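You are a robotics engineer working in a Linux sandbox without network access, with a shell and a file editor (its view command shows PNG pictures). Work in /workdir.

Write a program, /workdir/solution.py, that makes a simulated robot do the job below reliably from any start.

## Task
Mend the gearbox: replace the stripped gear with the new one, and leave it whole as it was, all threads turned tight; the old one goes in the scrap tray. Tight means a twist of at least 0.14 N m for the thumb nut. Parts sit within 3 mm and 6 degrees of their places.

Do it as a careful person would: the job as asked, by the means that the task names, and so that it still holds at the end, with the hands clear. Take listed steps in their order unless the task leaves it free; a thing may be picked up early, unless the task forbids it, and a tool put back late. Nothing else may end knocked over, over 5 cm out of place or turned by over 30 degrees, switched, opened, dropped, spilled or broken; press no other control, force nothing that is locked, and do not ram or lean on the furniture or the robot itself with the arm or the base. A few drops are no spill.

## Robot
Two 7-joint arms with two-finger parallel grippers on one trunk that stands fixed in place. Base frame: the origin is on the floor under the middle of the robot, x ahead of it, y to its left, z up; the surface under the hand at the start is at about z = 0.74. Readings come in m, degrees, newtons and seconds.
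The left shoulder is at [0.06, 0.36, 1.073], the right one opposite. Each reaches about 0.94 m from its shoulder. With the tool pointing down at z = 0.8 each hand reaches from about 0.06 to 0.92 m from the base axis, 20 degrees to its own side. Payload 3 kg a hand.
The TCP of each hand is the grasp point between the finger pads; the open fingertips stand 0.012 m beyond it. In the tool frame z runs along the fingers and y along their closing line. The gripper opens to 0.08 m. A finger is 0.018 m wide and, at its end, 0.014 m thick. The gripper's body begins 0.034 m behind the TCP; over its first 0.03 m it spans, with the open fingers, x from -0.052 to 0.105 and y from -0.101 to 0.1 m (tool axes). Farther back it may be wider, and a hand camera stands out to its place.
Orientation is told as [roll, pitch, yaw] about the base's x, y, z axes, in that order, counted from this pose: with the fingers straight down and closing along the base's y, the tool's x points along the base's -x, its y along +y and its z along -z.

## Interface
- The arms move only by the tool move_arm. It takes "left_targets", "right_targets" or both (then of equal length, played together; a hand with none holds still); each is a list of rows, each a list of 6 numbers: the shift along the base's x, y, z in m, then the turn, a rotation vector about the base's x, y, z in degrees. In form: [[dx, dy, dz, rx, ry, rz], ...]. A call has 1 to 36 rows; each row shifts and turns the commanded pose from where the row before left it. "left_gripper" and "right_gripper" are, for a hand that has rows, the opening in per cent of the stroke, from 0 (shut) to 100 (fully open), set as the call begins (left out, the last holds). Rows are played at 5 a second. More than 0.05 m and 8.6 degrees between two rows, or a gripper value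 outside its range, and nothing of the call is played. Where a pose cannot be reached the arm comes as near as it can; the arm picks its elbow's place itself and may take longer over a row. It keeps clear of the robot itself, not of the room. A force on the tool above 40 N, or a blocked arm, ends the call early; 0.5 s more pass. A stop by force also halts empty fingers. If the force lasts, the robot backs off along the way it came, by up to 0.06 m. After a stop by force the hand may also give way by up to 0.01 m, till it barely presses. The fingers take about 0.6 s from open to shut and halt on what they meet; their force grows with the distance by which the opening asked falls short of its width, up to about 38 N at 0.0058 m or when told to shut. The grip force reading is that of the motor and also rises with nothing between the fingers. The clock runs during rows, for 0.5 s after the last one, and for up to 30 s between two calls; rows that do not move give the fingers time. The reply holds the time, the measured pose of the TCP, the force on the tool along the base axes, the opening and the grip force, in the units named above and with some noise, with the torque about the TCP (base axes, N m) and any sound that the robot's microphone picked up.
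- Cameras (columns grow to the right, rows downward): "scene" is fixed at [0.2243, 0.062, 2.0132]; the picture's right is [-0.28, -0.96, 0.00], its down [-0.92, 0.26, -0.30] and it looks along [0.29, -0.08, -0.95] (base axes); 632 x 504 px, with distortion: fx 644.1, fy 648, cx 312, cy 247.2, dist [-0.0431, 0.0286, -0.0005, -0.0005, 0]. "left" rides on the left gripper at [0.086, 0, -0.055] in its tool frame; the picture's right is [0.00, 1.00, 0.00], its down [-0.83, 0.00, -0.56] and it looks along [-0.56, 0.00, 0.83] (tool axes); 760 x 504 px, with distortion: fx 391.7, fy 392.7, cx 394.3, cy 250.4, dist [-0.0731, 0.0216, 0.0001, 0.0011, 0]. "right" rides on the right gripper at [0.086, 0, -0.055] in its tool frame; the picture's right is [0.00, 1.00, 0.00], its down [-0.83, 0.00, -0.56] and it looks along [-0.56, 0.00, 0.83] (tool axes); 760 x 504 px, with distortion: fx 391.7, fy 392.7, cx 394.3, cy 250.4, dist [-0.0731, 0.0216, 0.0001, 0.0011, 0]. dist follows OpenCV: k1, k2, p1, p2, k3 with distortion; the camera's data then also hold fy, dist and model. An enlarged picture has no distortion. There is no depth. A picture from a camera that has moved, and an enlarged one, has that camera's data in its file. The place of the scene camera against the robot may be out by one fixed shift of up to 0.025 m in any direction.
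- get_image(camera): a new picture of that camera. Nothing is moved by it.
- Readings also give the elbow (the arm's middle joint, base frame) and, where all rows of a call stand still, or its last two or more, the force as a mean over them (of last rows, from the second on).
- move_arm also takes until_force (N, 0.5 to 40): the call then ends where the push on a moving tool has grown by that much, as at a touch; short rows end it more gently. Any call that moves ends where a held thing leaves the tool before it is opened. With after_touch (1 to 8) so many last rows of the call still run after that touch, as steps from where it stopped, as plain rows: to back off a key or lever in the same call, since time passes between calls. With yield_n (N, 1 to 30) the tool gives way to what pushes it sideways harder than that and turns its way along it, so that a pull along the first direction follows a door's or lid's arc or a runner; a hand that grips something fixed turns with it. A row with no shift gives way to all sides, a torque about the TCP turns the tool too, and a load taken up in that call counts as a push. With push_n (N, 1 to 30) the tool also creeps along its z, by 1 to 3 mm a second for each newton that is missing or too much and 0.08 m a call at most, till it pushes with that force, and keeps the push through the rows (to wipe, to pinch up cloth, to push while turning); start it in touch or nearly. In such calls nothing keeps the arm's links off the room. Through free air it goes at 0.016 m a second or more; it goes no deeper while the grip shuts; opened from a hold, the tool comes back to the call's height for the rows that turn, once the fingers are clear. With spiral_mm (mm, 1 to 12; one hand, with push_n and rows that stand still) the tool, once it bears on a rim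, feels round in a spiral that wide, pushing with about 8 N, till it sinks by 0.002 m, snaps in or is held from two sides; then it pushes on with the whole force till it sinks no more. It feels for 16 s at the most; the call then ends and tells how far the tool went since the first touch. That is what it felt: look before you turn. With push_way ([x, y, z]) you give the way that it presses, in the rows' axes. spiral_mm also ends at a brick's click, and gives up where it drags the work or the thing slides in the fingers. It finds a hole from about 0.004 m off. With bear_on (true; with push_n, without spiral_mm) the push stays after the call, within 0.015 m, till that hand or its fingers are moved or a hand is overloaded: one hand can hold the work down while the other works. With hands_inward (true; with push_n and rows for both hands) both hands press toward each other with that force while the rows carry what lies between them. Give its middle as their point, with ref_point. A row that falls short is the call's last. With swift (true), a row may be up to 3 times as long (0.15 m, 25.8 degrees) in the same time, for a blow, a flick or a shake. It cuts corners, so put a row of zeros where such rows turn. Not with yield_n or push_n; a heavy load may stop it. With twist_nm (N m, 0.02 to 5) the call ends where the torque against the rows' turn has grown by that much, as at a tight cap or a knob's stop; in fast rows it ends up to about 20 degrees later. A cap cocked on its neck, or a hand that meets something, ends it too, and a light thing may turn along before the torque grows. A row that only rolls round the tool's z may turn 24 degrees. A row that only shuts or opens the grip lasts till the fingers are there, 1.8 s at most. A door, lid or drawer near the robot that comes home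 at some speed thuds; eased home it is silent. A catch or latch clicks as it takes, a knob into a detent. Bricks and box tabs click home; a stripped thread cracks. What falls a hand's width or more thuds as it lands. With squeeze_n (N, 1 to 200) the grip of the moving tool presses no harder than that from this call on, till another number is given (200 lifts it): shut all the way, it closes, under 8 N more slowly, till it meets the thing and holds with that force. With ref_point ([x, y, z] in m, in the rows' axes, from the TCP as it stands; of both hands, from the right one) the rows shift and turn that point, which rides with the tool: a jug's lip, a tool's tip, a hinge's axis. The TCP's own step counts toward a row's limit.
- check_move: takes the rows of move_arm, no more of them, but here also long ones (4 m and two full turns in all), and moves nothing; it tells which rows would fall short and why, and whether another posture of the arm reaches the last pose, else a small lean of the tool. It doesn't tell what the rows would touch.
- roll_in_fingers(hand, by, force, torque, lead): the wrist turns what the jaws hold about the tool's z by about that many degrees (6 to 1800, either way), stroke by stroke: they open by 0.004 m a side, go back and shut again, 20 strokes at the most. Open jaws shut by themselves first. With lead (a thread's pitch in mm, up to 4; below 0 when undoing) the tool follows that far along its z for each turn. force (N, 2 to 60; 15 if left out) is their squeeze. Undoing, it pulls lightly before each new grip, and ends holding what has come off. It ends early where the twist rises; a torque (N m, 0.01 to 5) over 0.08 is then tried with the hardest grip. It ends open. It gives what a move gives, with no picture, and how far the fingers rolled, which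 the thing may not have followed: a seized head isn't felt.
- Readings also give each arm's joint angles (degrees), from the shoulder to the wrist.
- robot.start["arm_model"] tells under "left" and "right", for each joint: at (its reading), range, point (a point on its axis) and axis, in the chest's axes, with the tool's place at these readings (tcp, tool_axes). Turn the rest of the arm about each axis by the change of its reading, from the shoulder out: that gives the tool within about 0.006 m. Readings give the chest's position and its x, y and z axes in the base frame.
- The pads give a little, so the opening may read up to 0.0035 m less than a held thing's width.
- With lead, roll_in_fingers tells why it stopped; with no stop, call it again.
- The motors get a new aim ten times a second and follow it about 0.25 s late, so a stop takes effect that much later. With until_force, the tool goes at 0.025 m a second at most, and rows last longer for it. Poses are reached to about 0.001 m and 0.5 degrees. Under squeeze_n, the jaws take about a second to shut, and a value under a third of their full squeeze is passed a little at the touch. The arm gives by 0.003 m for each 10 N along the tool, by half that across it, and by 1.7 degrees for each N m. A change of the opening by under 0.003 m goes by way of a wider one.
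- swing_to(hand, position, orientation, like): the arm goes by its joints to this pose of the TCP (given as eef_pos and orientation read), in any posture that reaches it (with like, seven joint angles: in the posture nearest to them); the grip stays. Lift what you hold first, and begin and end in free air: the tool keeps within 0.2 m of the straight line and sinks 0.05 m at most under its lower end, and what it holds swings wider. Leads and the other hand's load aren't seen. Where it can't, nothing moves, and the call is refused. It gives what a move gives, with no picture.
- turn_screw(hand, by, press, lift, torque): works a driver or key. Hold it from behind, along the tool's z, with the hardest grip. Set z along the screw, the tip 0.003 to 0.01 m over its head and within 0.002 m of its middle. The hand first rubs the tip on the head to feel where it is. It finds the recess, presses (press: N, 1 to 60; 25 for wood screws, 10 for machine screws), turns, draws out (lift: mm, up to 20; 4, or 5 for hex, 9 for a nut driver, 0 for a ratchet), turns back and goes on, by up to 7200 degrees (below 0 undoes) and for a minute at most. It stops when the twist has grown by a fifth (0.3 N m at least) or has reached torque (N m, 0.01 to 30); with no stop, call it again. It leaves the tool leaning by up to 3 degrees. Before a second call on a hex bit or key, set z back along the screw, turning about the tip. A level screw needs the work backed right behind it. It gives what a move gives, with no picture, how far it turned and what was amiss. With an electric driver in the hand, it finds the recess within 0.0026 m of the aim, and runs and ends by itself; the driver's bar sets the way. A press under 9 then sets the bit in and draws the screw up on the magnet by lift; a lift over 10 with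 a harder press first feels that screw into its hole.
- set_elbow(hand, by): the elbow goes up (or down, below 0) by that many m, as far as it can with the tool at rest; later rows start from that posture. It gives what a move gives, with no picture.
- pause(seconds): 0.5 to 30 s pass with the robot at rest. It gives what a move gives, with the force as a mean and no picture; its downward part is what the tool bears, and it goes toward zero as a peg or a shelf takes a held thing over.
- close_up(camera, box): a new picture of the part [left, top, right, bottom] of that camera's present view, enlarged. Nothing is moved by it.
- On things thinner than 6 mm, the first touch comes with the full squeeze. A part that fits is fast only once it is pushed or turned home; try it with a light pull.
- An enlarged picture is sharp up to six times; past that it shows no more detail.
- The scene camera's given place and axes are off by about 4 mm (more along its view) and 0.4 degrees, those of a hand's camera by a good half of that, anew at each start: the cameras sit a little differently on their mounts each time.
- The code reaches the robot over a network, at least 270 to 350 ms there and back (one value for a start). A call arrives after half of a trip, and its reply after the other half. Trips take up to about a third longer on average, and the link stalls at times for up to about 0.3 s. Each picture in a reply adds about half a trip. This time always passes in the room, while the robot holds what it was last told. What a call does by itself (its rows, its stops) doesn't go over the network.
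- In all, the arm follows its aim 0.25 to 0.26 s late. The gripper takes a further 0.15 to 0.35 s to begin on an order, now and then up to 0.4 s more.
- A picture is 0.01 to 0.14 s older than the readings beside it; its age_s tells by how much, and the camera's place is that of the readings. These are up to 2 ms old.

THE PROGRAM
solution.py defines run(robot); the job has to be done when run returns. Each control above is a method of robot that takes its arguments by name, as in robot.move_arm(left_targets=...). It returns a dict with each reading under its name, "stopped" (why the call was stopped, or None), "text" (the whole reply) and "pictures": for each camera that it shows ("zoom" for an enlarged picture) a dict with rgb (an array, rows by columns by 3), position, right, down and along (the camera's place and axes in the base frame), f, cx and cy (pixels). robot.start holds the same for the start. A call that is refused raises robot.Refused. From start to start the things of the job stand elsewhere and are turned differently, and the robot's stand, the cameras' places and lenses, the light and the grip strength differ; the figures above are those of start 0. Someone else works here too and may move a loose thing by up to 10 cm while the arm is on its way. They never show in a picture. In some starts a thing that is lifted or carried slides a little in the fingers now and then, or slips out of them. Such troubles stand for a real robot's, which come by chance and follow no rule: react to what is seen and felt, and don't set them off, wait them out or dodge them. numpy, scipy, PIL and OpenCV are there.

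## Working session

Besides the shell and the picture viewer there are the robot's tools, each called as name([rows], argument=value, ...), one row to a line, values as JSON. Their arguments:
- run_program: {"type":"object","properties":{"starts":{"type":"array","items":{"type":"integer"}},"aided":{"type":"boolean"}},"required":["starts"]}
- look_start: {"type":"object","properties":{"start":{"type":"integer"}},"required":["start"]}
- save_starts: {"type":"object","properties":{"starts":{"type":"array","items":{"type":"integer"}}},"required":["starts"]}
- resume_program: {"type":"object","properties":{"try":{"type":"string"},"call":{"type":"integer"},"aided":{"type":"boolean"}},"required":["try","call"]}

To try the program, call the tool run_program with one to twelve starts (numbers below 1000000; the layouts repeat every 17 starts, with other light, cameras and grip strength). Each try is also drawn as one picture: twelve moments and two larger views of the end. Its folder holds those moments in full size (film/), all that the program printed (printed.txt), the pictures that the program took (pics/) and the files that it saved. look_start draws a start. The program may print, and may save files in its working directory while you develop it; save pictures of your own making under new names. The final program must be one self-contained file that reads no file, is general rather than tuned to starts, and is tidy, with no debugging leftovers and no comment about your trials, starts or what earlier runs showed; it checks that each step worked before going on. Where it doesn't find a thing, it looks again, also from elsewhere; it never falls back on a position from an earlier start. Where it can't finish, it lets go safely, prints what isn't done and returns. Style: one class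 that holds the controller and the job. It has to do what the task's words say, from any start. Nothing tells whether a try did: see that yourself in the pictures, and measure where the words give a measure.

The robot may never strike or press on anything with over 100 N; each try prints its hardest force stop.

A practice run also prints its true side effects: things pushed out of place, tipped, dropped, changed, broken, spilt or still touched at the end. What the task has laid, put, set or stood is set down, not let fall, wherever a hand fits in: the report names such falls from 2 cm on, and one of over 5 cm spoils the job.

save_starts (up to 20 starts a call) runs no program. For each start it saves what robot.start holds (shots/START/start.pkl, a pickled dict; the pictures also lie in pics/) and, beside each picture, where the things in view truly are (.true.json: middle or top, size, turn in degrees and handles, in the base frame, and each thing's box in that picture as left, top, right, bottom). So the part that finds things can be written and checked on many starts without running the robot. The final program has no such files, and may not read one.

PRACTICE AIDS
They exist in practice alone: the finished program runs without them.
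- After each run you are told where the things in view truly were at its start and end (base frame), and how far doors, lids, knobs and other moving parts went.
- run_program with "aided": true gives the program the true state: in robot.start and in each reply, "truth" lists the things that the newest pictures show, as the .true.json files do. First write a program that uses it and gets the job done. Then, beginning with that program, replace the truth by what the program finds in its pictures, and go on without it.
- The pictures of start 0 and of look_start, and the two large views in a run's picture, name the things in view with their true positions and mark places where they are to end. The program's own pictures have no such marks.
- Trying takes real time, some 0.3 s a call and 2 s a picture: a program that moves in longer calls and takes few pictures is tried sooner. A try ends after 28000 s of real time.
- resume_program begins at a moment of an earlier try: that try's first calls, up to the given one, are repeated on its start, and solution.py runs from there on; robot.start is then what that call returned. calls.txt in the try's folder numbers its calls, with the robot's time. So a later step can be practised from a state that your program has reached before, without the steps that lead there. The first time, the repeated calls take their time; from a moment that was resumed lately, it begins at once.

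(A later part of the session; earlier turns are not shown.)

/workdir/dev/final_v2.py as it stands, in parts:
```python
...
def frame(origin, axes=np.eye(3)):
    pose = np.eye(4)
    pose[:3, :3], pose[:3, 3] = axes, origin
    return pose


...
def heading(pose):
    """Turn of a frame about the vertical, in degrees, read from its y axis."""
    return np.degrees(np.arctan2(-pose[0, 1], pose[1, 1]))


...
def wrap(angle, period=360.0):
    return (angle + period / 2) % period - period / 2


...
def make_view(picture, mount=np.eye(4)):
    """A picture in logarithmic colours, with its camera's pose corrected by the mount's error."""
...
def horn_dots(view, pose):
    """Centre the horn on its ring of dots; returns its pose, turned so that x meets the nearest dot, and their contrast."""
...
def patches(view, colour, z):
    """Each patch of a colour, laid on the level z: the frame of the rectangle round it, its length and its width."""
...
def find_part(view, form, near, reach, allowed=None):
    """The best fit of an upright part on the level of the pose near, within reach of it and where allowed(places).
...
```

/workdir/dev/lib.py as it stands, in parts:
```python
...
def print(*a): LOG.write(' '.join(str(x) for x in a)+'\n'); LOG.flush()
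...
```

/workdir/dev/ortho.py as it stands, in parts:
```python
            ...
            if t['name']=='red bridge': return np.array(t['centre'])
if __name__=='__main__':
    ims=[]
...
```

run_program(starts=[300,301,302,303,304,305,306,307,308,309,310,311], aided=false)

```text
start 300: the program ran to its end; ended at 1232 s after 600 calls; force stops 0; side effects: none; picture: runs/032_start300/film.png
truly, at the start (base frame, m): new gear middle [0.599, -0.136, 0.749], turned -155.0 degrees; blue gear middle [0.675, 0.049, 0.792], turned -103.0 degrees; output gear middle [0.668, 0.017, 0.81], turned -103.0 degrees; red bridge middle [0.675, 0.049, 0.81], turned -103.0 degrees; thumb nut middle [0.695, 0.139, 0.822], turned -103.0 degrees; thumb nut middle [0.655, -0.04, 0.822], turned -103.0 degrees; round horn middle [0.668, 0.017, 0.826], turned -103.0 degrees; stripped gear middle [0.682, 0.082, 0.781], turned -103.0 degrees; scrap tray top [0.629, 0.211, 0.744], turned -176.0 degrees; lithium cell middle [0.477, -0.307, 0.778], turned -103.0 degrees; lithium cell middle [0.516, -0.316, 0.778], turned -103.0 degrees; lithium cell middle [0.438, -0.298, 0.778], turned -103.0 degrees; lithium cell middle [0.555, -0.324, 0.778], turned -103.0 degrees; lithium cell middle [0.466, -0.354, 0.778], turned -103.0 degrees; lithium cell middle [0.505, -0.362, 0.778], turned -103.0 degrees; scrap tray middle [0.629, 0.211, 0.751], turned -176.0 degrees
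truly, at the end (base frame, m): new gear middle [0.682, 0.081, 0.781], turned -167.0 degrees; blue gear middle [0.675, 0.049, 0.792], turned -92.0 degrees; output gear middle [0.667, 0.017, 0.81], turned -103.0 degrees; red bridge middle [0.675, 0.049, 0.81], turned -103.0 degrees; thumb nut middle [0.695, 0.139, 0.822], turned 10.0 degrees; thumb nut middle [0.655, -0.04, 0.822], turned 142.0 degrees; round horn middle [0.667, 0.017, 0.826], turned -104.0 degrees; stripped gear middle [0.628, 0.206, 0.753], turned -73.0 degrees; scrap tray top [0.629, 0.211, 0.744], turned -176.0 degrees; pack lid middle [0.397, -0.524, 0.749], turned -103.0 degrees; orange frame middle [0.485, -0.543, 0.749], turned -103.0 degrees; lithium cell middle [0.466, -0.354, 0.778], turned -103.0 degrees; lithium cell middle [0.427, -0.345, 0.778], turned -103.0 degrees; lithium cell middle [0.505, -0.362, 0.778], turned -103.0 degrees; lithium cell middle [0.544, -0.371, 0.778], turned -103.0 degrees; pack base middle [0.607, -0.571, 0.794], turned -103.0 degrees
the right nut slipped out of the fingers; trying again
the bridge slipped out of the fingers; trying again
the right nut is not seen under the hand; trying again
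The gearbox is mended.

start 301: the program ran to its end; ended at 1335 s after 661 calls; force stops 0; side effects: none; picture: runs/032_start301/film.png
truly, at the start (base frame, m): new gear middle [0.58, -0.104, 0.749], turned 70.0 degrees; blue gear middle [0.675, -0.101, 0.792], turned -103.0 degrees; output gear middle [0.668, -0.133, 0.81], turned -103.0 degrees; red bridge middle [0.675, -0.101, 0.81], turned -103.0 degrees; thumb nut middle [0.695, -0.011, 0.822], turned -103.0 degrees; thumb nut middle [0.655, -0.191, 0.822], turned -103.0 degrees; round horn middle [0.668, -0.133, 0.826], turned -103.0 degrees; stripped gear middle [0.682, -0.069, 0.781], turned -103.0 degrees; scrap tray top [0.64, 0.071, 0.744], turned -118.0 degrees; scrap tray middle [0.64, 0.071, 0.751], turned -118.0 degrees; red fuse middle [0.68, 0.292, 0.758], turned -13.0 degrees; motor driver module middle [0.62, 0.305, 0.76], turned -13.0 degrees; lithium cell middle [0.438, -0.448, 0.778], turned -103.0 degrees; lithium cell middle [0.477, -0.457, 0.778], turned -103.0 degrees; lithium cell middle [0.516, -0.466, 0.778], turned -103.0 degrees; regulator module middle [0.692, 0.344, 0.76], turned 77.0 degrees
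truly, at the end (base frame, m): new gear middle [0.682, -0.069, 0.781], turned 130.0 degrees; blue gear middle [0.675, -0.101, 0.792], turned -92.0 degrees; output gear middle [0.668, -0.133, 0.81], turned -93.0 degrees; red bridge middle [0.675, -0.1, 0.81], turned -103.0 degrees; thumb nut middle [0.695, -0.011, 0.822], turned 38.0 degrees; thumb nut middle [0.655, -0.191, 0.822], turned 34.0 degrees; round horn middle [0.668, -0.133, 0.826], turned -87.0 degrees; stripped gear middle [0.641, 0.076, 0.753], turned -87.0 degrees; scrap tray top [0.64, 0.071, 0.744], turned -118.0 degrees; lithium cell middle [0.427, -0.495, 0.778], turned -103.0 degrees; lithium cell middle [0.466, -0.504, 0.778], turned -103.0 degrees; lithium cell middle [0.505, -0.513, 0.778], turned -103.0 degrees; lithium cell middle [0.438, -0.448, 0.778], turned -103.0 degrees; lithium cell middle [0.477, -0.457, 0.778], turned -103.0 degrees; lithium cell middle [0.516, -0.466, 0.778], turned -103.0 degrees; lithium cell middle [0.544, -0.521, 0.778], turned -103.0 degrees
the output gear slipped out of the fingers; trying again
the left nut slipped out of the fingers; trying again
The gearbox is mended.

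start 302: the program ran to its end; ended at 998 s after 534 calls; force stops 0; side effects: none; picture: runs/032_start302/film.png
truly, at the start (base frame, m): new gear middle [0.621, -0.057, 0.749], turned 150.0 degrees; blue gear middle [0.725, -0.001, 0.792], turned -103.0 degrees; output gear middle [0.718, -0.033, 0.81], turned -103.0 degrees; red bridge middle [0.725, -0.001, 0.81], turned -103.0 degrees; thumb nut middle [0.745, 0.089, 0.822], turned -103.0 degrees; thumb nut middle [0.705, -0.09, 0.822], turned -103.0 degrees; round horn middle [0.718, -0.033, 0.826], turned -103.0 degrees; stripped gear middle [0.732, 0.032, 0.781], turned -103.0 degrees; scrap tray top [0.697, 0.176, 0.744], turned -20.0 degrees; lithium cell middle [0.488, -0.348, 0.778], turned -103.0 degrees; lithium cell middle [0.527, -0.357, 0.778], turned -103.0 degrees; lithium cell middle [0.566, -0.366, 0.778], turned -103.0 degrees; lithium cell middle [0.605, -0.374, 0.778], turned -103.0 degrees; lithium cell middle [0.477, -0.395, 0.778], turned -103.0 degrees; lithium cell middle [0.516, -0.404, 0.778], turned -103.0 degrees; lithium cell middle [0.555, -0.412, 0.778], turned -103.0 degrees
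truly, at the end (base frame, m): new gear middle [0.732, 0.031, 0.781], turned 100.0 degrees; blue gear middle [0.725, -0.001, 0.792], turned -103.0 degrees; output gear middle [0.718, -0.033, 0.81], turned -94.0 degrees; red bridge middle [0.725, 0.0, 0.81], turned -102.0 degrees; thumb nut middle [0.745, 0.089, 0.822], turned 17.0 degrees; thumb nut middle [0.705, -0.09, 0.822], turned 28.0 degrees; round horn middle [0.718, -0.033, 0.826], turned -103.0 degrees; stripped gear middle [0.698, 0.173, 0.753], turned -73.0 degrees; scrap tray top [0.697, 0.176, 0.744], turned -20.0 degrees; pack lid middle [0.447, -0.574, 0.749], turned -103.0 degrees; lithium cell middle [0.477, -0.395, 0.778], turned -103.0 degrees; lithium cell middle [0.516, -0.404, 0.778], turned -103.0 degrees; orange frame middle [0.535, -0.593, 0.749], turned -103.0 degrees; lithium cell middle [0.555, -0.412, 0.778], turned -103.0 degrees; lithium cell middle [0.488, -0.348, 0.778], turned -103.0 degrees; lithium cell middle [0.594, -0.421, 0.778], turned -103.0 degrees
The gearbox is mended.

start 303: the program ran to its end; ended at 1075 s after 577 calls; force stops 0; side effects: none; picture: runs/032_start303/film.png
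truly, at the start (base frame, m): new gear middle [0.785, -0.112, 0.749], turned -84.0 degrees; blue gear middle [0.725, -0.001, 0.792], turned -103.0 degrees; output gear middle [0.718, -0.033, 0.81], turned -103.0 degrees; red bridge middle [0.725, -0.001, 0.81], turned -103.0 degrees; thumb nut middle [0.745, 0.089, 0.822], turned -103.0 degrees; thumb nut middle [0.705, -0.091, 0.822], turned -103.0 degrees; round horn middle [0.718, -0.033, 0.826], turned -103.0 degrees; stripped gear middle [0.732, 0.031, 0.781], turned -103.0 degrees; scrap tray top [0.617, 0.028, 0.744], turned -78.0 degrees; lithium cell middle [0.527, -0.357, 0.778], turned -103.0 degrees; lithium cell middle [0.488, -0.348, 0.778], turned -103.0 degrees; lithium cell middle [0.566, -0.366, 0.778], turned -103.0 degrees; lithium cell middle [0.605, -0.375, 0.778], turned -103.0 degrees; lithium cell middle [0.516, -0.404, 0.778], turned -103.0 degrees; lithium cell middle [0.477, -0.395, 0.778], turned -103.0 degrees; lithium cell middle [0.555, -0.413, 0.778], turned -103.0 degrees
truly, at the end (base frame, m): new gear middle [0.732, 0.032, 0.781], turned -114.0 degrees; spacer sleeve middle [0.732, 0.031, 0.796], turned -114.0 degrees; blue gear middle [0.725, -0.001, 0.792], turned -102.0 degrees; output gear middle [0.718, -0.033, 0.81], turned -92.0 degrees; red bridge middle [0.725, -0.001, 0.81], turned -103.0 degrees; thumb nut middle [0.745, 0.089, 0.822], turned 20.0 degrees; thumb nut middle [0.705, -0.091, 0.822], turned -48.0 degrees; round horn middle [0.718, -0.033, 0.826], turned -103.0 degrees; stripped gear middle [0.616, 0.024, 0.753], turned -87.0 degrees; scrap tray top [0.617, 0.028, 0.744], turned -78.0 degrees; pack lid middle [0.447, -0.574, 0.749], turned -103.0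 degrees; lithium cell middle [0.477, -0.395, 0.778], turned -103.0 degrees; lithium cell middle [0.516, -0.404, 0.778], turned -103.0 degrees; orange frame middle [0.535, -0.594, 0.749], turned -103.0 degrees; lithium cell middle [0.555, -0.413, 0.778], turned -103.0 degrees; lithium cell middle [0.488, -0.348, 0.778], turned -103.0 degrees
The gearbox is mended.

start 304: the program ran to its end; ended at 992 s after 510 calls; force stops 0; side effects: none; picture: runs/032_start304/film.png
truly, at the start (base frame, m): new gear middle [0.594, -0.117, 0.749], turned 169.0 degrees; blue gear middle [0.725, -0.051, 0.792], turned -103.0 degrees; output gear middle [0.718, -0.083, 0.81], turned -103.0 degrees; red bridge middle [0.725, -0.051, 0.81], turned -103.0 degrees; thumb nut middle [0.745, 0.039, 0.822], turned -103.0 degrees; thumb nut middle [0.705, -0.14, 0.822], turned -103.0 degrees; round horn middle [0.718, -0.083, 0.826], turned -103.0 degrees; stripped gear middle [0.732, -0.018, 0.781], turned -103.0 degrees; scrap tray top [0.609, 0.035, 0.744], turned -159.0 degrees; scrap tray middle [0.609, 0.035, 0.751], turned -159.0 degrees; lithium cell middle [0.488, -0.398, 0.778], turned -103.0 degrees; motor driver module middle [0.67, 0.355, 0.76], turned -13.0 degrees; lithium cell middle [0.527, -0.407, 0.778], turned -103.0 degrees; lithium cell middle [0.566, -0.416, 0.778], turned -103.0 degrees; red fuse middle [0.73, 0.342, 0.758], turned -13.0 degrees; lithium cell middle [0.477, -0.445, 0.778], turned -103.0 degrees
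truly, at the end (base frame, m): new gear middle [0.732, -0.018, 0.781], turned 147.0 degrees; spacer sleeve middle [0.732, -0.018, 0.796], turned -104.0 degrees; blue gear middle [0.725, -0.05, 0.792], turned -92.0 degrees; output gear middle [0.717, -0.083, 0.81], turned -102.0 degrees; red bridge middle [0.725, -0.05, 0.81], turned -102.0 degrees; thumb nut middle [0.745, 0.039, 0.822], turned 19.0 degrees; thumb nut middle [0.705, -0.14, 0.822], turned 25.0 degrees; round horn middle [0.717, -0.083, 0.826], turned -102.0 degrees; stripped gear middle [0.611, 0.04, 0.753], turned -88.0 degrees; scrap tray top [0.609, 0.035, 0.744], turned -159.0 degrees; lithium cell middle [0.477, -0.445, 0.778], turned -103.0 degrees; lithium cell middle [0.516, -0.454, 0.778], turned -103.0 degrees; pack lid middle [0.447, -0.624, 0.749], turned -103.0 degrees; lithium cell middle [0.555, -0.462, 0.778], turned -103.0 degrees; lithium cell middle [0.488, -0.398, 0.778], turned -103.0 degrees; lithium cell middle [0.527, -0.407, 0.778], turned -103.0 degrees
The gearbox is mended.

start 305: the program ran to its end; ended at 1026 s after 503 calls; force stops 0; side effects: none; picture: runs/032_start305/film.png
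truly, at the start (base frame, m): new gear middle [0.611, -0.114, 0.749], turned 119.0 degrees; blue gear middle [0.725, -0.001, 0.792], turned -103.0 degrees; output gear middle [0.718, -0.033, 0.81], turned -103.0 degrees; red bridge middle [0.725, -0.001, 0.81], turned -103.0 degrees; thumb nut middle [0.745, 0.089, 0.822], turned -103.0 degrees; thumb nut middle [0.705, -0.091, 0.822], turned -103.0 degrees; round horn middle [0.718, -0.033, 0.826], turned -103.0 degrees; stripped gear middle [0.732, 0.031, 0.781], turned -103.0 degrees; scrap tray top [0.657, 0.199, 0.744], turned -103.0 degrees; lithium cell middle [0.488, -0.348, 0.778], turned -103.0 degrees; lithium cell middle [0.527, -0.357, 0.778], turned -103.0 degrees; lithium cell middle [0.566, -0.366, 0.778], turned -103.0 degrees; lithium cell middle [0.605, -0.375, 0.778], turned -103.0 degrees; lithium cell middle [0.477, -0.395, 0.778], turned -103.0 degrees; lithium cell middle [0.516, -0.404, 0.778], turned -103.0 degrees; lithium cell middle [0.555, -0.413, 0.778], turned -103.0 degrees
truly, at the end (base frame, m): new gear middle [0.732, 0.031, 0.781], turned 119.0 degrees; blue gear middle [0.725, -0.001, 0.792], turned -103.0 degrees; output gear middle [0.717, -0.033, 0.81], turned -103.0 degrees; red bridge middle [0.725, 0.0, 0.81], turned -103.0 degrees; thumb nut middle [0.745, 0.089, 0.822], turned 7.0 degrees; thumb nut middle [0.705, -0.091, 0.822], turned 13.0 degrees; round horn middle [0.717, -0.033, 0.826], turned -103.0 degrees; stripped gear middle [0.657, 0.195, 0.753], turned -58.0 degrees; scrap tray top [0.657, 0.199, 0.744], turned -103.0 degrees; pack lid middle [0.447, -0.574, 0.749], turned -103.0 degrees; lithium cell middle [0.477, -0.395, 0.778], turned -103.0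 degrees; lithium cell middle [0.516, -0.404, 0.778], turned -103.0 degrees; orange frame middle [0.535, -0.594, 0.749], turned -103.0 degrees; lithium cell middle [0.555, -0.413, 0.778], turned -103.0 degrees; lithium cell middle [0.488, -0.348, 0.778], turned -103.0 degrees; lithium cell middle [0.594, -0.421, 0.778], turned -103.0 degrees
The gearbox is mended.

start 306: the program ran to its end; ended at 983 s after 516 calls; force stops 0; side effects: none; picture: runs/032_start306/film.png
truly, at the start (base frame, m): new gear middle [0.726, -0.148, 0.749], turned 80.0 degrees; blue gear middle [0.675, -0.001, 0.792], turned -103.0 degrees; output gear middle [0.668, -0.033, 0.81], turned -103.0 degrees; red bridge middle [0.675, -0.001, 0.81], turned -103.0 degrees; thumb nut middle [0.695, 0.089, 0.822], turned -103.0 degrees; thumb nut middle [0.655, -0.09, 0.822], turned -103.0 degrees; round horn middle [0.668, -0.033, 0.826], turned -103.0 degrees; stripped gear middle [0.682, 0.032, 0.781], turned -103.0 degrees; scrap tray top [0.531, 0.032, 0.744], turned 157.0 degrees; lithium cell middle [0.516, -0.366, 0.778], turned -103.0 degrees; lithium cell middle [0.477, -0.357, 0.778], turned -103.0 degrees; lithium cell middle [0.555, -0.374, 0.778], turned -103.0 degrees; lithium cell middle [0.438, -0.348, 0.778], turned -103.0 degrees; motor driver module middle [0.62, 0.405, 0.76], turned -13.0 degrees; red fuse middle [0.68, 0.392, 0.758], turned -13.0 degrees; lithium cell middle [0.505, -0.412, 0.778], turned -103.0 degrees
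truly, at the end (base frame, m): new gear middle [0.682, 0.031, 0.781], turned 80.0 degrees; spacer sleeve middle [0.682, 0.032, 0.796], turned -114.0 degrees; blue gear middle [0.675, -0.001, 0.792], turned -102.0 degrees; output gear middle [0.668, -0.033, 0.81], turned -103.0 degrees; red bridge middle [0.675, -0.001, 0.81], turned -103.0 degrees; thumb nut middle [0.695, 0.089, 0.822], turned 18.0 degrees; thumb nut middle [0.655, -0.09, 0.822], turned -2.0 degrees; round horn middle [0.668, -0.033, 0.826], turned -103.0 degrees; stripped gear middle [0.531, 0.028, 0.753], turned -87.0 degrees; scrap tray top [0.531, 0.032, 0.744], turned 157.0 degrees; pack lid middle [0.397, -0.574, 0.749], turned -103.0 degrees; lithium cell middle [0.466, -0.404, 0.778], turned -103.0 degrees; lithium cell middle [0.427, -0.395, 0.778], turned -103.0 degrees; orange frame middle [0.485, -0.593, 0.749], turned -103.0 degrees; lithium cell middle [0.505, -0.412, 0.778], turned -103.0 degrees; lithium cell middle [0.544, -0.421, 0.778], turned -103.0 degrees
The gearbox is mended.

start 307: the program ran to its end; ended at 997 s after 530 calls; force stops 0; side effects: none; picture: runs/032_start307/film.png
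truly, at the start (base frame, m): new gear middle [0.561, -0.188, 0.749], turned 82.0 degrees; blue gear middle [0.675, -0.101, 0.792], turned -103.0 degrees; output gear middle [0.668, -0.133, 0.81], turned -103.0 degrees; red bridge middle [0.675, -0.101, 0.81], turned -103.0 degrees; thumb nut middle [0.695, -0.011, 0.822], turned -103.0 degrees; thumb nut middle [0.655, -0.19, 0.822], turned -103.0 degrees; round horn middle [0.668, -0.133, 0.826], turned -103.0 degrees; stripped gear middle [0.682, -0.068, 0.781], turned -103.0 degrees; scrap tray top [0.744, 0.075, 0.744], turned 43.0 degrees; lithium cell middle [0.477, -0.457, 0.778], turned -103.0 degrees; lithium cell middle [0.438, -0.448, 0.778], turned -103.0 degrees; lithium cell middle [0.516, -0.466, 0.778], turned -103.0 degrees; lithium cell middle [0.555, -0.474, 0.778], turned -103.0 degrees; lithium cell middle [0.466, -0.504, 0.778], turned -103.0 degrees; lithium cell middle [0.427, -0.495, 0.778], turned -103.0 degrees; lithium cell middle [0.505, -0.512, 0.778], turned -103.0 degrees
truly, at the end (base frame, m): new gear middle [0.682, -0.069, 0.781], turned 101.0 degrees; blue gear middle [0.675, -0.1, 0.792], turned -103.0 degrees; output gear middle [0.668, -0.133, 0.81], turned -103.0 degrees; red bridge middle [0.675, -0.101, 0.81], turned -103.0 degrees; thumb nut middle [0.695, -0.011, 0.822], turned -12.0 degrees; thumb nut middle [0.655, -0.19, 0.822], turned 23.0 degrees; round horn middle [0.668, -0.133, 0.826], turned -102.0 degrees; stripped gear middle [0.743, 0.07, 0.753], turned -72.0 degrees; scrap tray top [0.744, 0.075, 0.744], turned 43.0 degrees; lithium cell middle [0.427, -0.495, 0.778], turned -103.0 degrees; lithium cell middle [0.466, -0.504, 0.778], turned -103.0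 degrees; lithium cell middle [0.505, -0.512, 0.778], turned -103.0 degrees; lithium cell middle [0.438, -0.448, 0.778], turned -103.0 degrees; lithium cell middle [0.477, -0.457, 0.778], turned -103.0 degrees; lithium cell middle [0.516, -0.466, 0.778], turned -103.0 degrees; lithium cell middle [0.544, -0.521, 0.778], turned -103.0 degrees
The gearbox is mended.

start 308: the program ran to its end; ended at 1037 s after 535 calls; force stops 0; side effects: none; picture: runs/032_start308/film.png
truly, at the start (base frame, m): new gear middle [0.821, -0.139, 0.749], turned -24.0 degrees; blue gear middle [0.725, -0.051, 0.792], turned -103.0 degrees; output gear middle [0.718, -0.083, 0.81], turned -103.0 degrees; red bridge middle [0.725, -0.051, 0.81], turned -103.0 degrees; thumb nut middle [0.745, 0.039, 0.822], turned -103.0 degrees; thumb nut middle [0.705, -0.14, 0.822], turned -103.0 degrees; round horn middle [0.718, -0.083, 0.826], turned -103.0 degrees; stripped gear middle [0.732, -0.018, 0.781], turned -103.0 degrees; scrap tray top [0.579, -0.094, 0.744], turned 115.0 degrees; motor driver module middle [0.67, 0.355, 0.76], turned -13.0 degrees; lithium cell middle [0.527, -0.407, 0.778], turned -103.0 degrees; lithium cell middle [0.566, -0.416, 0.778], turned -103.0 degrees; red fuse middle [0.73, 0.342, 0.758], turned -13.0 degrees; lithium cell middle [0.488, -0.398, 0.778], turned -103.0 degrees; lithium cell middle [0.605, -0.424, 0.778], turned -103.0 degrees; scrap tray middle [0.579, -0.094, 0.751], turned 115.0 degrees
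truly, at the end (base frame, m): new gear middle [0.732, -0.018, 0.781], turned 26.0 degrees; spacer sleeve middle [0.732, -0.018, 0.796], turned -103.0 degrees; blue gear middle [0.725, -0.051, 0.792], turned -103.0 degrees; output gear middle [0.718, -0.083, 0.81], turned -92.0 degrees; red bridge middle [0.725, -0.051, 0.81], turned -102.0 degrees; thumb nut middle [0.745, 0.039, 0.822], turned 3.0 degrees; thumb nut middle [0.705, -0.14, 0.822], turned 31.0 degrees; round horn middle [0.718, -0.083, 0.826], turned -103.0 degrees; stripped gear middle [0.58, -0.088, 0.753], turned -103.0 degrees; scrap tray top [0.579, -0.094, 0.744], turned 115.0 degrees; lithium cell middle [0.477, -0.445, 0.778], turned -103.0 degrees; lithium cell middle [0.516, -0.454, 0.778], turned -103.0 degrees; lithium cell middle [0.555, -0.462, 0.778], turned -103.0 degrees; pack lid middle [0.447, -0.624, 0.749], turned -103.0 degrees; lithium cell middle [0.488, -0.398, 0.778], turned -103.0 degrees; lithium cell middle [0.527, -0.407, 0.778], turned -103.0 degrees
The gearbox is mended.

start 309: the program ran to its end; ended at 1016 s after 530 calls; force stops 0; side effects: none; picture: runs/032_start309/film.png
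truly, at the start (base frame, m): new gear middle [0.628, -0.137, 0.749], turned -129.0 degrees; spacer sleeve middle [0.782, 0.082, 0.796], turned -103.0 degrees; blue gear middle [0.775, 0.049, 0.792], turned -103.0 degrees; output gear middle [0.768, 0.017, 0.81], turned -103.0 degrees; red bridge middle [0.775, 0.049, 0.81], turned -103.0 degrees; thumb nut middle [0.795, 0.139, 0.822], turned -103.0 degrees; thumb nut middle [0.755, -0.04, 0.822], turned -103.0 degrees; round horn middle [0.768, 0.017, 0.826], turned -103.0 degrees; stripped gear middle [0.782, 0.082, 0.781], turned -103.0 degrees; scrap tray top [0.669, 0.057, 0.744], turned 116.0 degrees; lithium cell middle [0.538, -0.298, 0.778], turned -103.0 degrees; lithium cell middle [0.577, -0.307, 0.778], turned -103.0 degrees; lithium cell middle [0.616, -0.316, 0.778], turned -103.0 degrees; lithium cell middle [0.527, -0.345, 0.778], turned -103.0 degrees; lithium cell middle [0.566, -0.354, 0.778], turned -103.0 degrees; lithium cell middle [0.605, -0.362, 0.778], turned -103.0 degrees
truly, at the end (base frame, m): new gear middle [0.782, 0.081, 0.781], turned -139.0 degrees; spacer sleeve middle [0.782, 0.082, 0.796], turned -103.0 degrees; blue gear middle [0.775, 0.049, 0.792], turned -103.0 degrees; output gear middle [0.768, 0.018, 0.81], turned -103.0 degrees; red bridge middle [0.775, 0.049, 0.81], turned -103.0 degrees; thumb nut middle [0.795, 0.139, 0.822], turned 28.0 degrees; thumb nut middle [0.755, -0.04, 0.822], turned 21.0 degrees; round horn middle [0.768, 0.018, 0.826], turned -103.0 degrees; stripped gear middle [0.668, 0.053, 0.753], turned -73.0 degrees; scrap tray top [0.669, 0.057, 0.744], turned 116.0 degrees; pack lid middle [0.497, -0.524, 0.749], turned -103.0 degrees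; orange frame middle [0.585, -0.543, 0.749], turned -103.0 degrees; lithium cell middle [0.527, -0.345, 0.778], turned -103.0 degrees; lithium cell middle [0.566, -0.354, 0.778], turned -103.0 degrees; lithium cell middle [0.605, -0.362, 0.778], turned -103.0 degrees; lithium cell middle [0.538, -0.298, 0.778], turned -103.0 degrees
The gearbox is mended.

start 310: the program ran to its end; ended at 1024 s after 539 calls; force stops 0; side effects: none; picture: runs/032_start310/film.png
truly, at the start (base frame, m): new gear middle [0.773, -0.192, 0.749], turned -65.0 degrees; spacer sleeve middle [0.732, -0.019, 0.796], turned -103.0 degrees; blue gear middle [0.725, -0.051, 0.792], turned -103.0 degrees; output gear middle [0.718, -0.083, 0.81], turned -103.0 degrees; red bridge middle [0.725, -0.051, 0.81], turned -103.0 degrees; thumb nut middle [0.745, 0.039, 0.822], turned -103.0 degrees; thumb nut middle [0.705, -0.141, 0.822], turned -103.0 degrees; round horn middle [0.718, -0.083, 0.826], turned -103.0 degrees; stripped gear middle [0.732, -0.019, 0.781], turned -103.0 degrees; scrap tray top [0.585, -0.052, 0.744], turned -148.0 degrees; lithium cell middle [0.488, -0.398, 0.778], turned -103.0 degrees; lithium cell middle [0.527, -0.407, 0.778], turned -103.0 degrees; motor driver module middle [0.67, 0.355, 0.76], turned -13.0 degrees; lithium cell middle [0.477, -0.445, 0.778], turned -103.0 degrees; red fuse middle [0.73, 0.342, 0.758], turned -13.0 degrees; lithium cell middle [0.566, -0.416, 0.778], turned -103.0 degrees
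truly, at the end (base frame, m): new gear middle [0.732, -0.018, 0.781], turned -78.0 degrees; spacer sleeve middle [0.732, -0.019, 0.796], turned -92.0 degrees; blue gear middle [0.725, -0.051, 0.792], turned -110.0 degrees; output gear middle [0.717, -0.083, 0.81], turned -113.0 degrees; red bridge middle [0.725, -0.051, 0.81], turned -103.0 degrees; thumb nut middle [0.745, 0.039, 0.822], turned 31.0 degrees; thumb nut middle [0.705, -0.141, 0.822], turned 33.0 degrees; round horn middle [0.717, -0.083, 0.826], turned -103.0 degrees; stripped gear middle [0.587, -0.046, 0.753], turned -89.0 degrees; scrap tray top [0.585, -0.052, 0.744], turned -148.0 degrees; lithium cell middle [0.477, -0.445, 0.778], turned -103.0 degrees; lithium cell middle [0.516, -0.454, 0.778], turned -103.0 degrees; lithium cell middle [0.555, -0.463, 0.778], turned -103.0 degrees; lithium cell middle [0.488, -0.398, 0.778], turned -103.0 degrees; pack lid middle [0.447, -0.624, 0.749], turned -103.0 degrees; lithium cell middle [0.527, -0.407, 0.778], turned -103.0 degrees
The gearbox is mended.

start 311: the program ran to its end; ended at 1387 s after 709 calls; force stops 0; side effects: none; picture: runs/032_start311/film.png
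truly, at the start (base frame, m): new gear middle [0.612, -0.338, 0.749], turned 13.0 degrees; blue gear middle [0.625, -0.101, 0.792], turned -103.0 degrees; output gear middle [0.618, -0.133, 0.81], turned -103.0 degrees; red bridge middle [0.625, -0.101, 0.81], turned -103.0 degrees; thumb nut middle [0.645, -0.011, 0.822], turned -103.0 degrees; thumb nut middle [0.605, -0.19, 0.822], turned -103.0 degrees; round horn middle [0.618, -0.133, 0.826], turned -103.0 degrees; stripped gear middle [0.632, -0.068, 0.781], turned -103.0 degrees; scrap tray top [0.489, -0.046, 0.744], turned -48.0 degrees; red fuse middle [0.63, 0.292, 0.758], turned -13.0 degrees; lithium cell middle [0.466, -0.466, 0.778], turned -103.0 degrees; lithium cell middle [0.427, -0.457, 0.778], turned -103.0 degrees; lithium cell middle [0.505, -0.474, 0.778], turned -103.0 degrees; motor driver module middle [0.57, 0.305, 0.76], turned -13.0 degrees; lithium cell middle [0.388, -0.448, 0.778], turned -103.0 degrees; regulator module middle [0.642, 0.344, 0.76], turned 77.0 degrees
truly, at the end (base frame, m): new gear middle [0.632, -0.068, 0.781], turned 11.0 degrees; spacer sleeve middle [0.632, -0.069, 0.796], turned -104.0 degrees; blue gear middle [0.625, -0.101, 0.792], turned -92.0 degrees; output gear middle [0.618, -0.133, 0.81], turned -94.0 degrees; red bridge middle [0.625, -0.101, 0.81], turned -103.0 degrees; thumb nut middle [0.645, -0.011, 0.822], turned -76.0 degrees; thumb nut middle [0.605, -0.19, 0.822], turned -75.0 degrees; round horn middle [0.618, -0.133, 0.826], turned -104.0 degrees; stripped gear middle [0.489, -0.041, 0.753], turned -87.0 degrees; scrap tray top [0.485, -0.043, 0.744], turned -46.0 degrees; lithium cell middle [0.416, -0.504, 0.778], turned -103.0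 degrees; lithium cell middle [0.455, -0.512, 0.778], turned -103.0 degrees; lithium cell middle [0.377, -0.495, 0.778], turned -103.0 degrees; lithium cell middle [0.494, -0.521, 0.778], turned -103.0 degrees; lithium cell middle [0.427, -0.457, 0.778], turned -103.0 degrees; lithium cell middle [0.466, -0.466, 0.778], turned -103.0 degrees
the bridge is not seen under the hand; trying again
the bridge slipped out of the fingers; trying again
the right nut slipped out of the fingers; trying again
The gearbox is mended.
```

```bash
cd /workdir && cmp solution.py dev/final_v2.py && ls runs/032_start301 runs/032_start301/film; ls runs/032_start301/pics | tail -40; cat runs/032_start301/printed.txt; tail -75 runs/032_start301/calls.txt | cut -c1-220
```

```text
runs/032_start301:
calls.txt
film
film.png
pics
printed.txt
solution.py

runs/032_start301/film:
00_0s.png
01_37s.png
02_87s.png
03_128s.png
04_214s.png
05_301s.png
06_469s.png
07_642s.png
08_795s.png
09_937s.png
10_1154s.png
11_1335s.png
496_right.json
496_right.png
499_right.json
499_right.png
502_right.json
502_right.png
529_left.json
529_left.png
532_left.json
532_left.png
535_left.json
535_left.png
538_left.json
538_left.png
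541_left.json
541_left.png
544_left.json
544_left.png
550_left.json
550_left.png
614_right.json
614_right.png
617_right.json
617_right.png
626_right.json
626_right.png
690_right.json
690_right.png
693_right.json
693_right.png
698_right.json
698_right.png
712_right.json
712_right.png
715_right.json
715_right.png
718_right.json
718_right.png
721_right.json
721_right.png
the output gear slipped out of the fingers; trying again
the left nut slipped out of the fingers; trying again
The gearbox is mended.
587 1208.2 s move_arm
588 1211.5 s move_arm
589 1213.0 s move_arm
590 1216.5 s move_arm
591 1217.5 s move_arm
592 1219.0 s move_arm
593 1222.2 s move_arm
594 1223.8 s move_arm
595 1227.0 s move_arm
596 1228.1 s move_arm
597 1229.7 s move_arm
598 1232.9 s move_arm
599 1234.4 s move_arm
600 1237.7 s move_arm
601 1238.7 s move_arm
602 1240.1 s move_arm
603 1243.5 s move_arm
604 1245.2 s move_arm
605 1248.4 s move_arm
606 1249.5 s move_arm
607 1250.7 s move_arm
608 1252.0 s move_arm
609 1255.3 s move_arm
610 1256.8 s move_arm
611 1260.1 s move_arm
612 1261.1 s move_arm
613 1262.4 s move_arm
614 1264.2 s move_arm
615 1265.2 s move_arm
616 1266.2 s move_arm
617 1267.3 s move_arm
618 1268.4 s move_arm
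619 1269.5 s move_arm
620 1270.5 s move_arm
621 1271.5 s move_arm
622 1273.3 s move_arm
623 1274.5 s move_arm
624 1276.0 s move_arm
625 1278.2 s move_arm
626 1279.4 s move_arm
627 1281.3 s move_arm
628 1282.7 s pause
629 1283.1 s get_image
630 1284.9 s move_arm
631 1286.3 s pause
632 1286.6 s get_image
633 1288.8 s move_arm
634 1291.1 s move_arm
635 1294.6 s move_arm
636 1296.0 s pause
637 1296.3 s get_image
638 1297.7 s move_arm
639 1298.9 s move_arm
640 1300.2 s move_arm
641 1301.8 s move_arm
642 1304.0 s move_arm
643 1305.4 s move_arm
644 1306.6 s move_arm
645 1308.1 s move_arm
646 1310.6 s move_arm
647 1311.8 s move_arm
648 1312.9 s move_arm
649 1315.9 s move_arm
650 1317.2 s pause
651 1317.6 s get_image
652 1319.2 s move_arm
653 1320.5 s pause
654 1320.8 s get_image
655 1323.1 s move_arm
656 1324.5 s pause
657 1324.8 s get_image
658 1328.0 s move_arm
659 1329.4 s pause
660 1329.7 s get_image
661 1335.3 s move_arm
```

View /workdir/runs/032_start301/film.png

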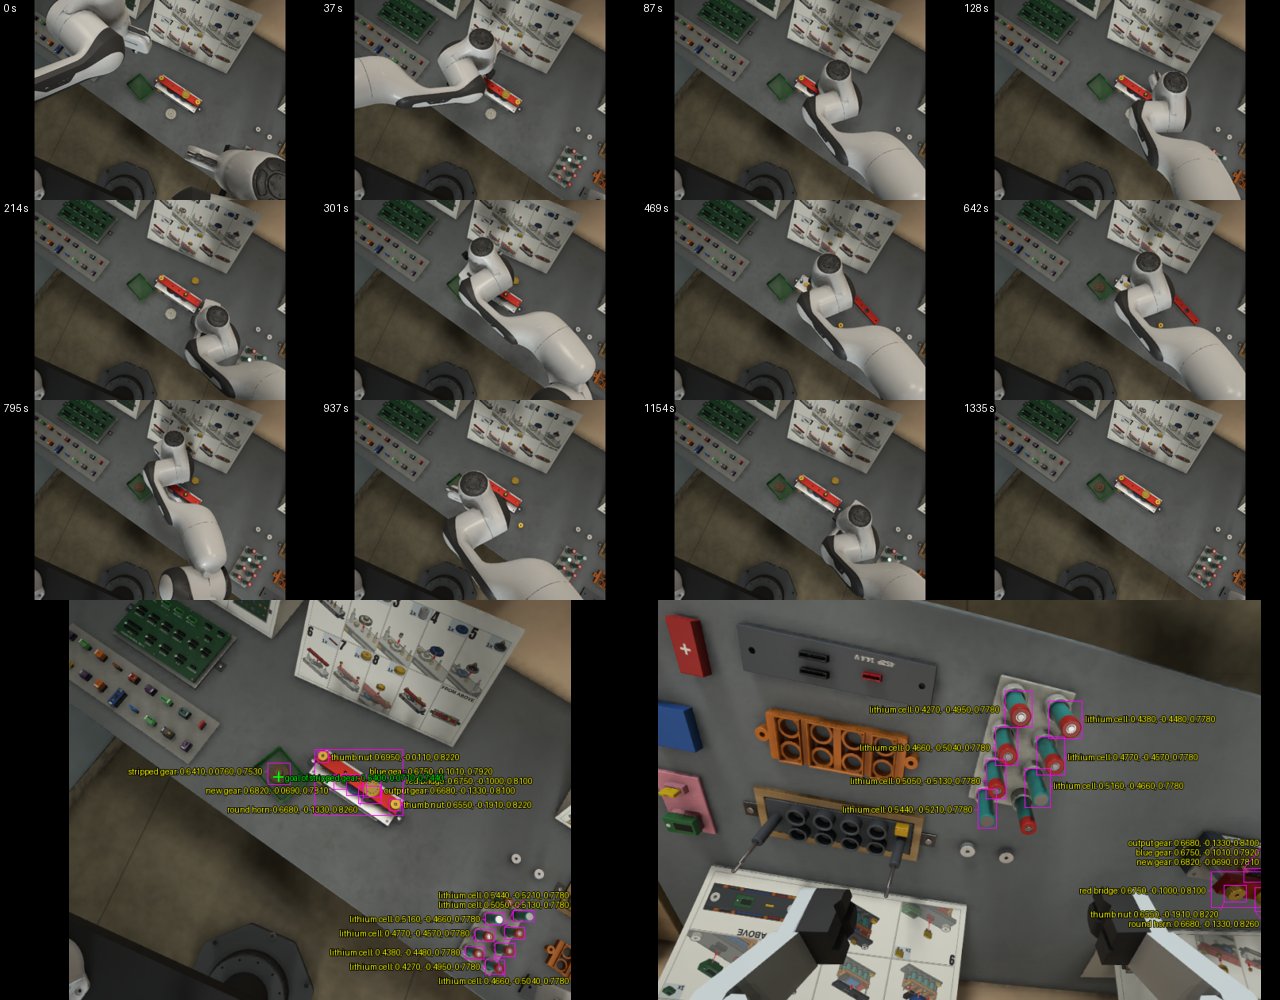

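```bash
cd /workdir && ls runs/032_start301/pics | grep png | tr '\n' ' '; echo; cat runs/032_start301/pics/693_right.json; echo; cat dev/lib.py | head -40; cat dev/mont.py
```

```text
000_left.png 000_right.png 000_scene.png 005_left.png 008_left.png 012_left.png 017_left.png 021_left.png 033_right.png 037_right.png 040_right.png 044_right.png 048_right.png 057_right.png 077_right.png 140_right.png 199_right.png 214_right.png 225_right.png 228_right.png 231_right.png 235_right.png 239_right.png 242_right.png 245_right.png 248_right.png 252_right.png 264_right.png 276_right.png 292_right.png 295_right.png 310_right.png 313_right.png 316_right.png 324_right.png 337_right.png 340_right.png 346_right.png 358_right.png 361_right.png 368_right.png 380_right.png 383_right.png 394_right.png 406_right.png 409_right.png 416_right.png 427_right.png 430_right.png 442_right.png 445_right.png 448_right.png 451_right.png 467_right.png 470_right.png 474_right.png 477_right.png 493_right.png 496_right.png 499_right.png 502_right.png 529_left.png 532_left.png 535_left.png 538_left.png 541_left.png 544_left.png 550_left.png 614_right.png 617_right.png 626_right.png 690_right.png 693_right.png 698_right.png 712_right.png 715_right.png 718_right.png 721_right.png 
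{"position": [0.8289, -0.2133, 0.8306], "right": [-0.6822, -0.7311, -0.0042], "down": [-0.6059, 0.562, 0.5631], "along": [-0.4093, 0.3867, -0.8264], "f": 391.7, "cx": 394.3, "cy": 250.4, "fy": 392.7, "dist": [-0.0731, 0.0216, 0.0001, 0.0011, 0], "model": "radial", "age_s": 0.022}
import numpy as np, cv2, pickle
from scipy.spatial.transform import Rotation as Rot
np.set_printoptions(precision=4,suppress=True,linewidth=160)
def Rz(a): return Rot.from_euler('z',a,degrees=True)
LOG=open('log.txt','w')
def print(*a): LOG.write(' '.join(str(x) for x in a)+'\n'); LOG.flush()
class B:
    cut=45
    watch=('gear','nut','horn','sleeve','bridge')
    def __init__(s,robot):
        s.robot=robot; s.r=robot.start; s.truth={}
        s.c=np.array([0.675,-0.001,0]); s.g=Rz(-103)
        s.note(robot.start)
    def G(s,u,v,z): return s.c+s.g.apply([u,v,z])
    def loc(s,p): return s.g.inv().apply(np.array(p)-s.c)
    def note(s,r):
        if 'left_eef_pos' in r: s.r=r
        return r
    def pose(s,h):
        r=s.r; return np.array(r[h+'_eef_pos']), Rot.from_euler('xyz',r[h+'_orientation'],degrees=True)
    def show(s,h,tag,r,full=False):
        txt=[l for l in r['text'].split('\n') if not l.startswith(('left_','right_','chest','time_s','left joints','right joints','truth','stops so','stopped'))]
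        print(f"{tag} {r.get('time_s')} {h[0]} {np.round(s.loc(r[h+'_eef_pos'])*1000,1)} y{r[h+'_orientation'][2]} F{np.round(s.g.inv().apply(r[h+'_contact_force'])).astype(int)} T{r[h+'_torque'][2]} w{r[h+'_grip_width']*1000:.1f} {str(r['stopped'] or '').replace('the force on the tool','F').replace('stopped in ','')[:s.cut]}",*txt)
    def mv(s,h,rows,tag='mv',grip=None,**k):
        if grip is not None: k[h+'_gripper']=grip
        r=s.note(s.robot.move_arm(**{h+'_targets':[[float(x) for x in w] for w in rows]},**k)); s.show(h,tag,r); return r
    def go(s,h,p,rot=None,step=0.04,tag='go',**k):
        p0,r0=s.pose(h); d=np.array(p)-p0
        rv=(rot*r0.inv()).as_rotvec(degrees=True) if rot is not None else np.zeros(3)
        n=int(min(36,max(1,np.ceil(np.linalg.norm(d)/step),np.ceil(np.linalg.norm(rv)/8))))
        return s.mv(h,[list(d/n)+list(rv/n)]*n,tag=tag,**k)
    def fine(s,h,p,rot,n=2):
        for i in range(n): s.go(h,p,rot,tag='fine')
    def grip(s,h,g,n=5,**k): return s.mv(h,[[0]*6]*n,tag='grip',grip=g,**k)
    def pic(s,cam,n,box=None):
        r=s.robot.get_image(camera=cam) if box is None else s.robot.close_up(camera=cam,box=box)
        for c,p in r['pictures'].items():
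            cv2.imwrite(f'{n}.png',p['rgb'][:,:,::-1]); pickle.dump((p,{k:v for k,v in s.r.items() if k!='pictures'}),open(f'{n}.pkl','wb'))
        if 'truth' in r:
            T=r['truth']; T=T['things'] if isinstance(T,dict) else T
import sys,cv2,numpy as np,glob,os
# usage: mont.py run cols scale names...
run=sys.argv[1]
if run=='last': run=sorted(glob.glob('/workdir/runs/*'))[-1]
cols=int(sys.argv[2]); sc=float(sys.argv[3])
fs=[]
for n in sys.argv[4:]:
    fs+=sorted(glob.glob(os.path.join(run,n if n.endswith(('.png','.jpg')) else n+'.png')))
ims=[]
for f in fs:
    im=cv2.imread(f); k=min(760/im.shape[1],504/im.shape[0])*sc
    im=cv2.resize(im,None,fx=k,fy=k,interpolation=cv2.INTER_AREA)
    c=np.zeros((int(504*sc)+1,int(760*sc)+1,3),np.uint8); c[:im.shape[0],:im.shape[1]]=im
    cv2.putText(c,os.path.basename(f)[:-4],(4,16),0,0.55,(0,255,255),2); ims.append(c)
while len(ims)%cols: ims.append(ims[0]*0)
cv2.imwrite('/workdir/pics/m.png',np.vstack([np.hstack(ims[i:i+cols]) for i in range(0,len(ims),cols)]))
```

```bash
cd /workdir && cat > dev/horn.py <<'EOF'
import sys,json,glob,importlib.util,numpy as np,cv2
spec=importlib.util.spec_from_file_location('S','/workdir/dev/final_v2.py'); S=importlib.util.module_from_spec(spec); spec.loader.exec_module(S)
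def load(run,n):
    f=glob.glob(f'{run}/pics/{n:03d}_*.png')[0]; P=json.load(open(f[:-3]+'json')); P['rgb']=cv2.imread(f)[:,:,::-1].copy(); return S.make_view(P),f
if __name__=='__main__':
    run=sys.argv[1]
    for f in sorted(glob.glob(run+'/pics/*t.png')):
        n=int(f.split('/')[-1][:3])
        if n==0: continue
        v,_=load(run,n)
        for z in (0.74,0.819):
            for pose,l,w in S.patches(v,'yellow',z+0.013):
                if 0.028<w<0.05 and l<0.06:
                    p,m=S.find_part(v,S.HORN,S.frame([*pose[:2,3],z]),0.012)
                    if m>0.4:
                        d,c=S.horn_dots(v,p)
                        print(n,'z',z,np.round(d[:2,3],3),'merit %.2f contrast %.2f dots %.1f'%(m,c,S.wrap(S.heading(d)+103,30)))
EOF
python dev/horn.py runs/032_start301; python dev/mont.py runs/032_start301 3 0.62 pics/057_right pics/690_right pics/693_right pics/698_right pics/712_right pics/715_right
```

```text
5 z 0.819 [ 0.667 -0.129] merit 0.82 contrast 0.06 dots 0.4
8 z 0.819 [ 0.667 -0.13 ] merit 0.55 contrast 0.11 dots 0.5
12 z 0.74 [ 0.742 -0.023] merit 0.78 contrast 0.03 dots 6.8
12 z 0.819 [ 0.668 -0.13 ] merit 0.71 contrast 0.14 dots 0.5
17 z 0.74 [ 0.685 -0.052] merit 0.48 contrast 0.05 dots -7.7
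21 z 0.74 [ 0.651 -0.003] merit 0.73 contrast 0.02 dots -0.5
21 z 0.819 [ 0.667 -0.129] merit 0.65 contrast 0.16 dots 0.5
33 z 0.819 [ 0.668 -0.133] merit 0.74 contrast 0.15 dots 0.3
37 z 0.819 [ 0.663 -0.134] merit 0.58 contrast 0.05 dots 0.3
40 z 0.74 [ 0.701 -0.205] merit 0.82 contrast 0.03 dots 4.9
40 z 0.819 [ 0.668 -0.134] merit 0.56 contrast 0.37 dots 0.3
44 z 0.74 [ 0.663 -0.151] merit 0.60 contrast 0.08 dots 13.4
44 z 0.819 [ 0.668 -0.133] merit 0.66 contrast 0.36 dots 0.3
48 z 0.74 [ 0.608 -0.188] merit 0.78 contrast 0.02 dots 1.6
48 z 0.819 [ 0.667 -0.134] merit 0.77 contrast 0.42 dots 0.3
57 z 0.74 [ 0.656 -0.174] merit 0.43 contrast 0.11 dots 13.5
57 z 0.819 [ 0.668 -0.133] merit 0.70 contrast 0.43 dots 0.3
77 z 0.74 [ 0.765 -0.153] merit 0.70 contrast 0.35 dots 0.3
140 z 0.74 [0.706 0.056] merit 0.41 contrast 0.09 dots -5.7
199 z 0.74 [ 0.765 -0.154] merit 0.62 contrast 0.38 dots 0.2
214 z 0.74 [ 0.765 -0.154] merit 0.66 contrast 0.38 dots 0.3
225 z 0.74 [ 0.766 -0.154] merit 0.72 contrast 0.28 dots 0.2
228 z 0.74 [ 0.765 -0.154] merit 0.71 contrast 0.30 dots 0.2
231 z 0.74 [ 0.765 -0.154] merit 0.74 contrast 0.32 dots 0.3
235 z 0.74 [ 0.765 -0.154] merit 0.73 contrast 0.34 dots 0.2
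239 z 0.74 [ 0.766 -0.154] merit 0.75 contrast 0.31 dots 0.2
242 z 0.74 [ 0.765 -0.154] merit 0.76 contrast 0.32 dots 0.2
245 z 0.74 [ 0.765 -0.154] merit 0.83 contrast 0.27 dots 0.2
248 z 0.74 [ 0.766 -0.153] merit 0.85 contrast 0.25 dots 0.3
252 z 0.74 [ 0.765 -0.154] merit 0.60 contrast 0.38 dots 0.2
264 z 0.74 [ 0.766 -0.154] merit 0.66 contrast 0.39 dots 0.2
276 z 0.74 [ 0.766 -0.154] merit 0.63 contrast 0.44 dots 0.3
295 z 0.74 [ 0.765 -0.153] merit 0.65 contrast 0.43 dots 0.3
324 z 0.74 [ 0.765 -0.154] merit 0.62 contrast 0.42 dots 0.3
346 z 0.74 [ 0.765 -0.154] merit 0.62 contrast 0.43 dots 0.3
368 z 0.74 [ 0.765 -0.154] merit 0.66 contrast 0.37 dots 0.2
380 z 0.74 [ 0.765 -0.154] merit 0.73 contrast 0.28 dots 0.2
394 z 0.74 [ 0.765 -0.154] merit 0.62 contrast 0.37 dots 0.2
406 z 0.74 [ 0.765 -0.153] merit 0.76 contrast 0.21 dots 0.2
416 z 0.74 [ 0.766 -0.153] merit 0.58 contrast 0.36 dots 0.3
427 z 0.74 [ 0.765 -0.154] merit 0.66 contrast 0.40 dots 0.2
430 z 0.74 [ 0.764 -0.154] merit 0.58 contrast 0.38 dots 0.1
442 z 0.74 [ 0.765 -0.155] merit 0.70 contrast 0.32 dots 0.2
448 z 0.74 [ 0.765 -0.154] merit 0.65 contrast 0.38 dots 0.3
451 z 0.74 [ 0.766 -0.154] merit 0.66 contrast 0.26 dots 0.2
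614 z 0.74 [ 0.765 -0.154] merit 0.75 contrast 0.16 dots 0.1
690 z 0.74 [ 0.765 -0.154] merit 0.66 contrast 0.38 dots 0.2
693 z 0.74 [ 0.765 -0.153] merit 0.68 contrast 0.44 dots 0.1
698 z 0.74 [0.73 0.14] merit 0.51 contrast 0.10 dots 0.3
698 z 0.74 [ 0.659 -0.175] merit 0.47 contrast 0.11 dots -7.8
712 z 0.74 [ 0.696 -0.222] merit 0.54 contrast 0.02 dots 0.8
712 z 0.74 [0.747 0.027] merit 0.57 contrast 0.03 dots 0.3
712 z 0.74 [ 0.718 -0.142] merit 0.48 contrast 0.04 dots -13.7
712 z 0.819 [ 0.668 -0.134] merit 0.56 contrast 0.37 dots -13.9
715 z 0.74 [0.754 0.051] merit 0.53 contrast 0.02 dots -5.5
715 z 0.74 [ 0.696 -0.203] merit 0.59 contrast 0.02 dots -1.7
715 z 0.74 [ 0.725 -0.116] merit 0.49 contrast 0.03 dots -14.6
715 z 0.819 [ 0.668 -0.133] merit 0.51 contrast 0.36 dots -13.8
718 z 0.74 [ 0.686 -0.276] merit 0.45 contrast 0.01 dots -13.8
718 z 0.74 [ 0.743 -0.02 ] merit 0.60 contrast 0.03 dots 2.8
718 z 0.819 [ 0.668 -0.134] merit 0.64 contrast 0.35 dots -13.8
```

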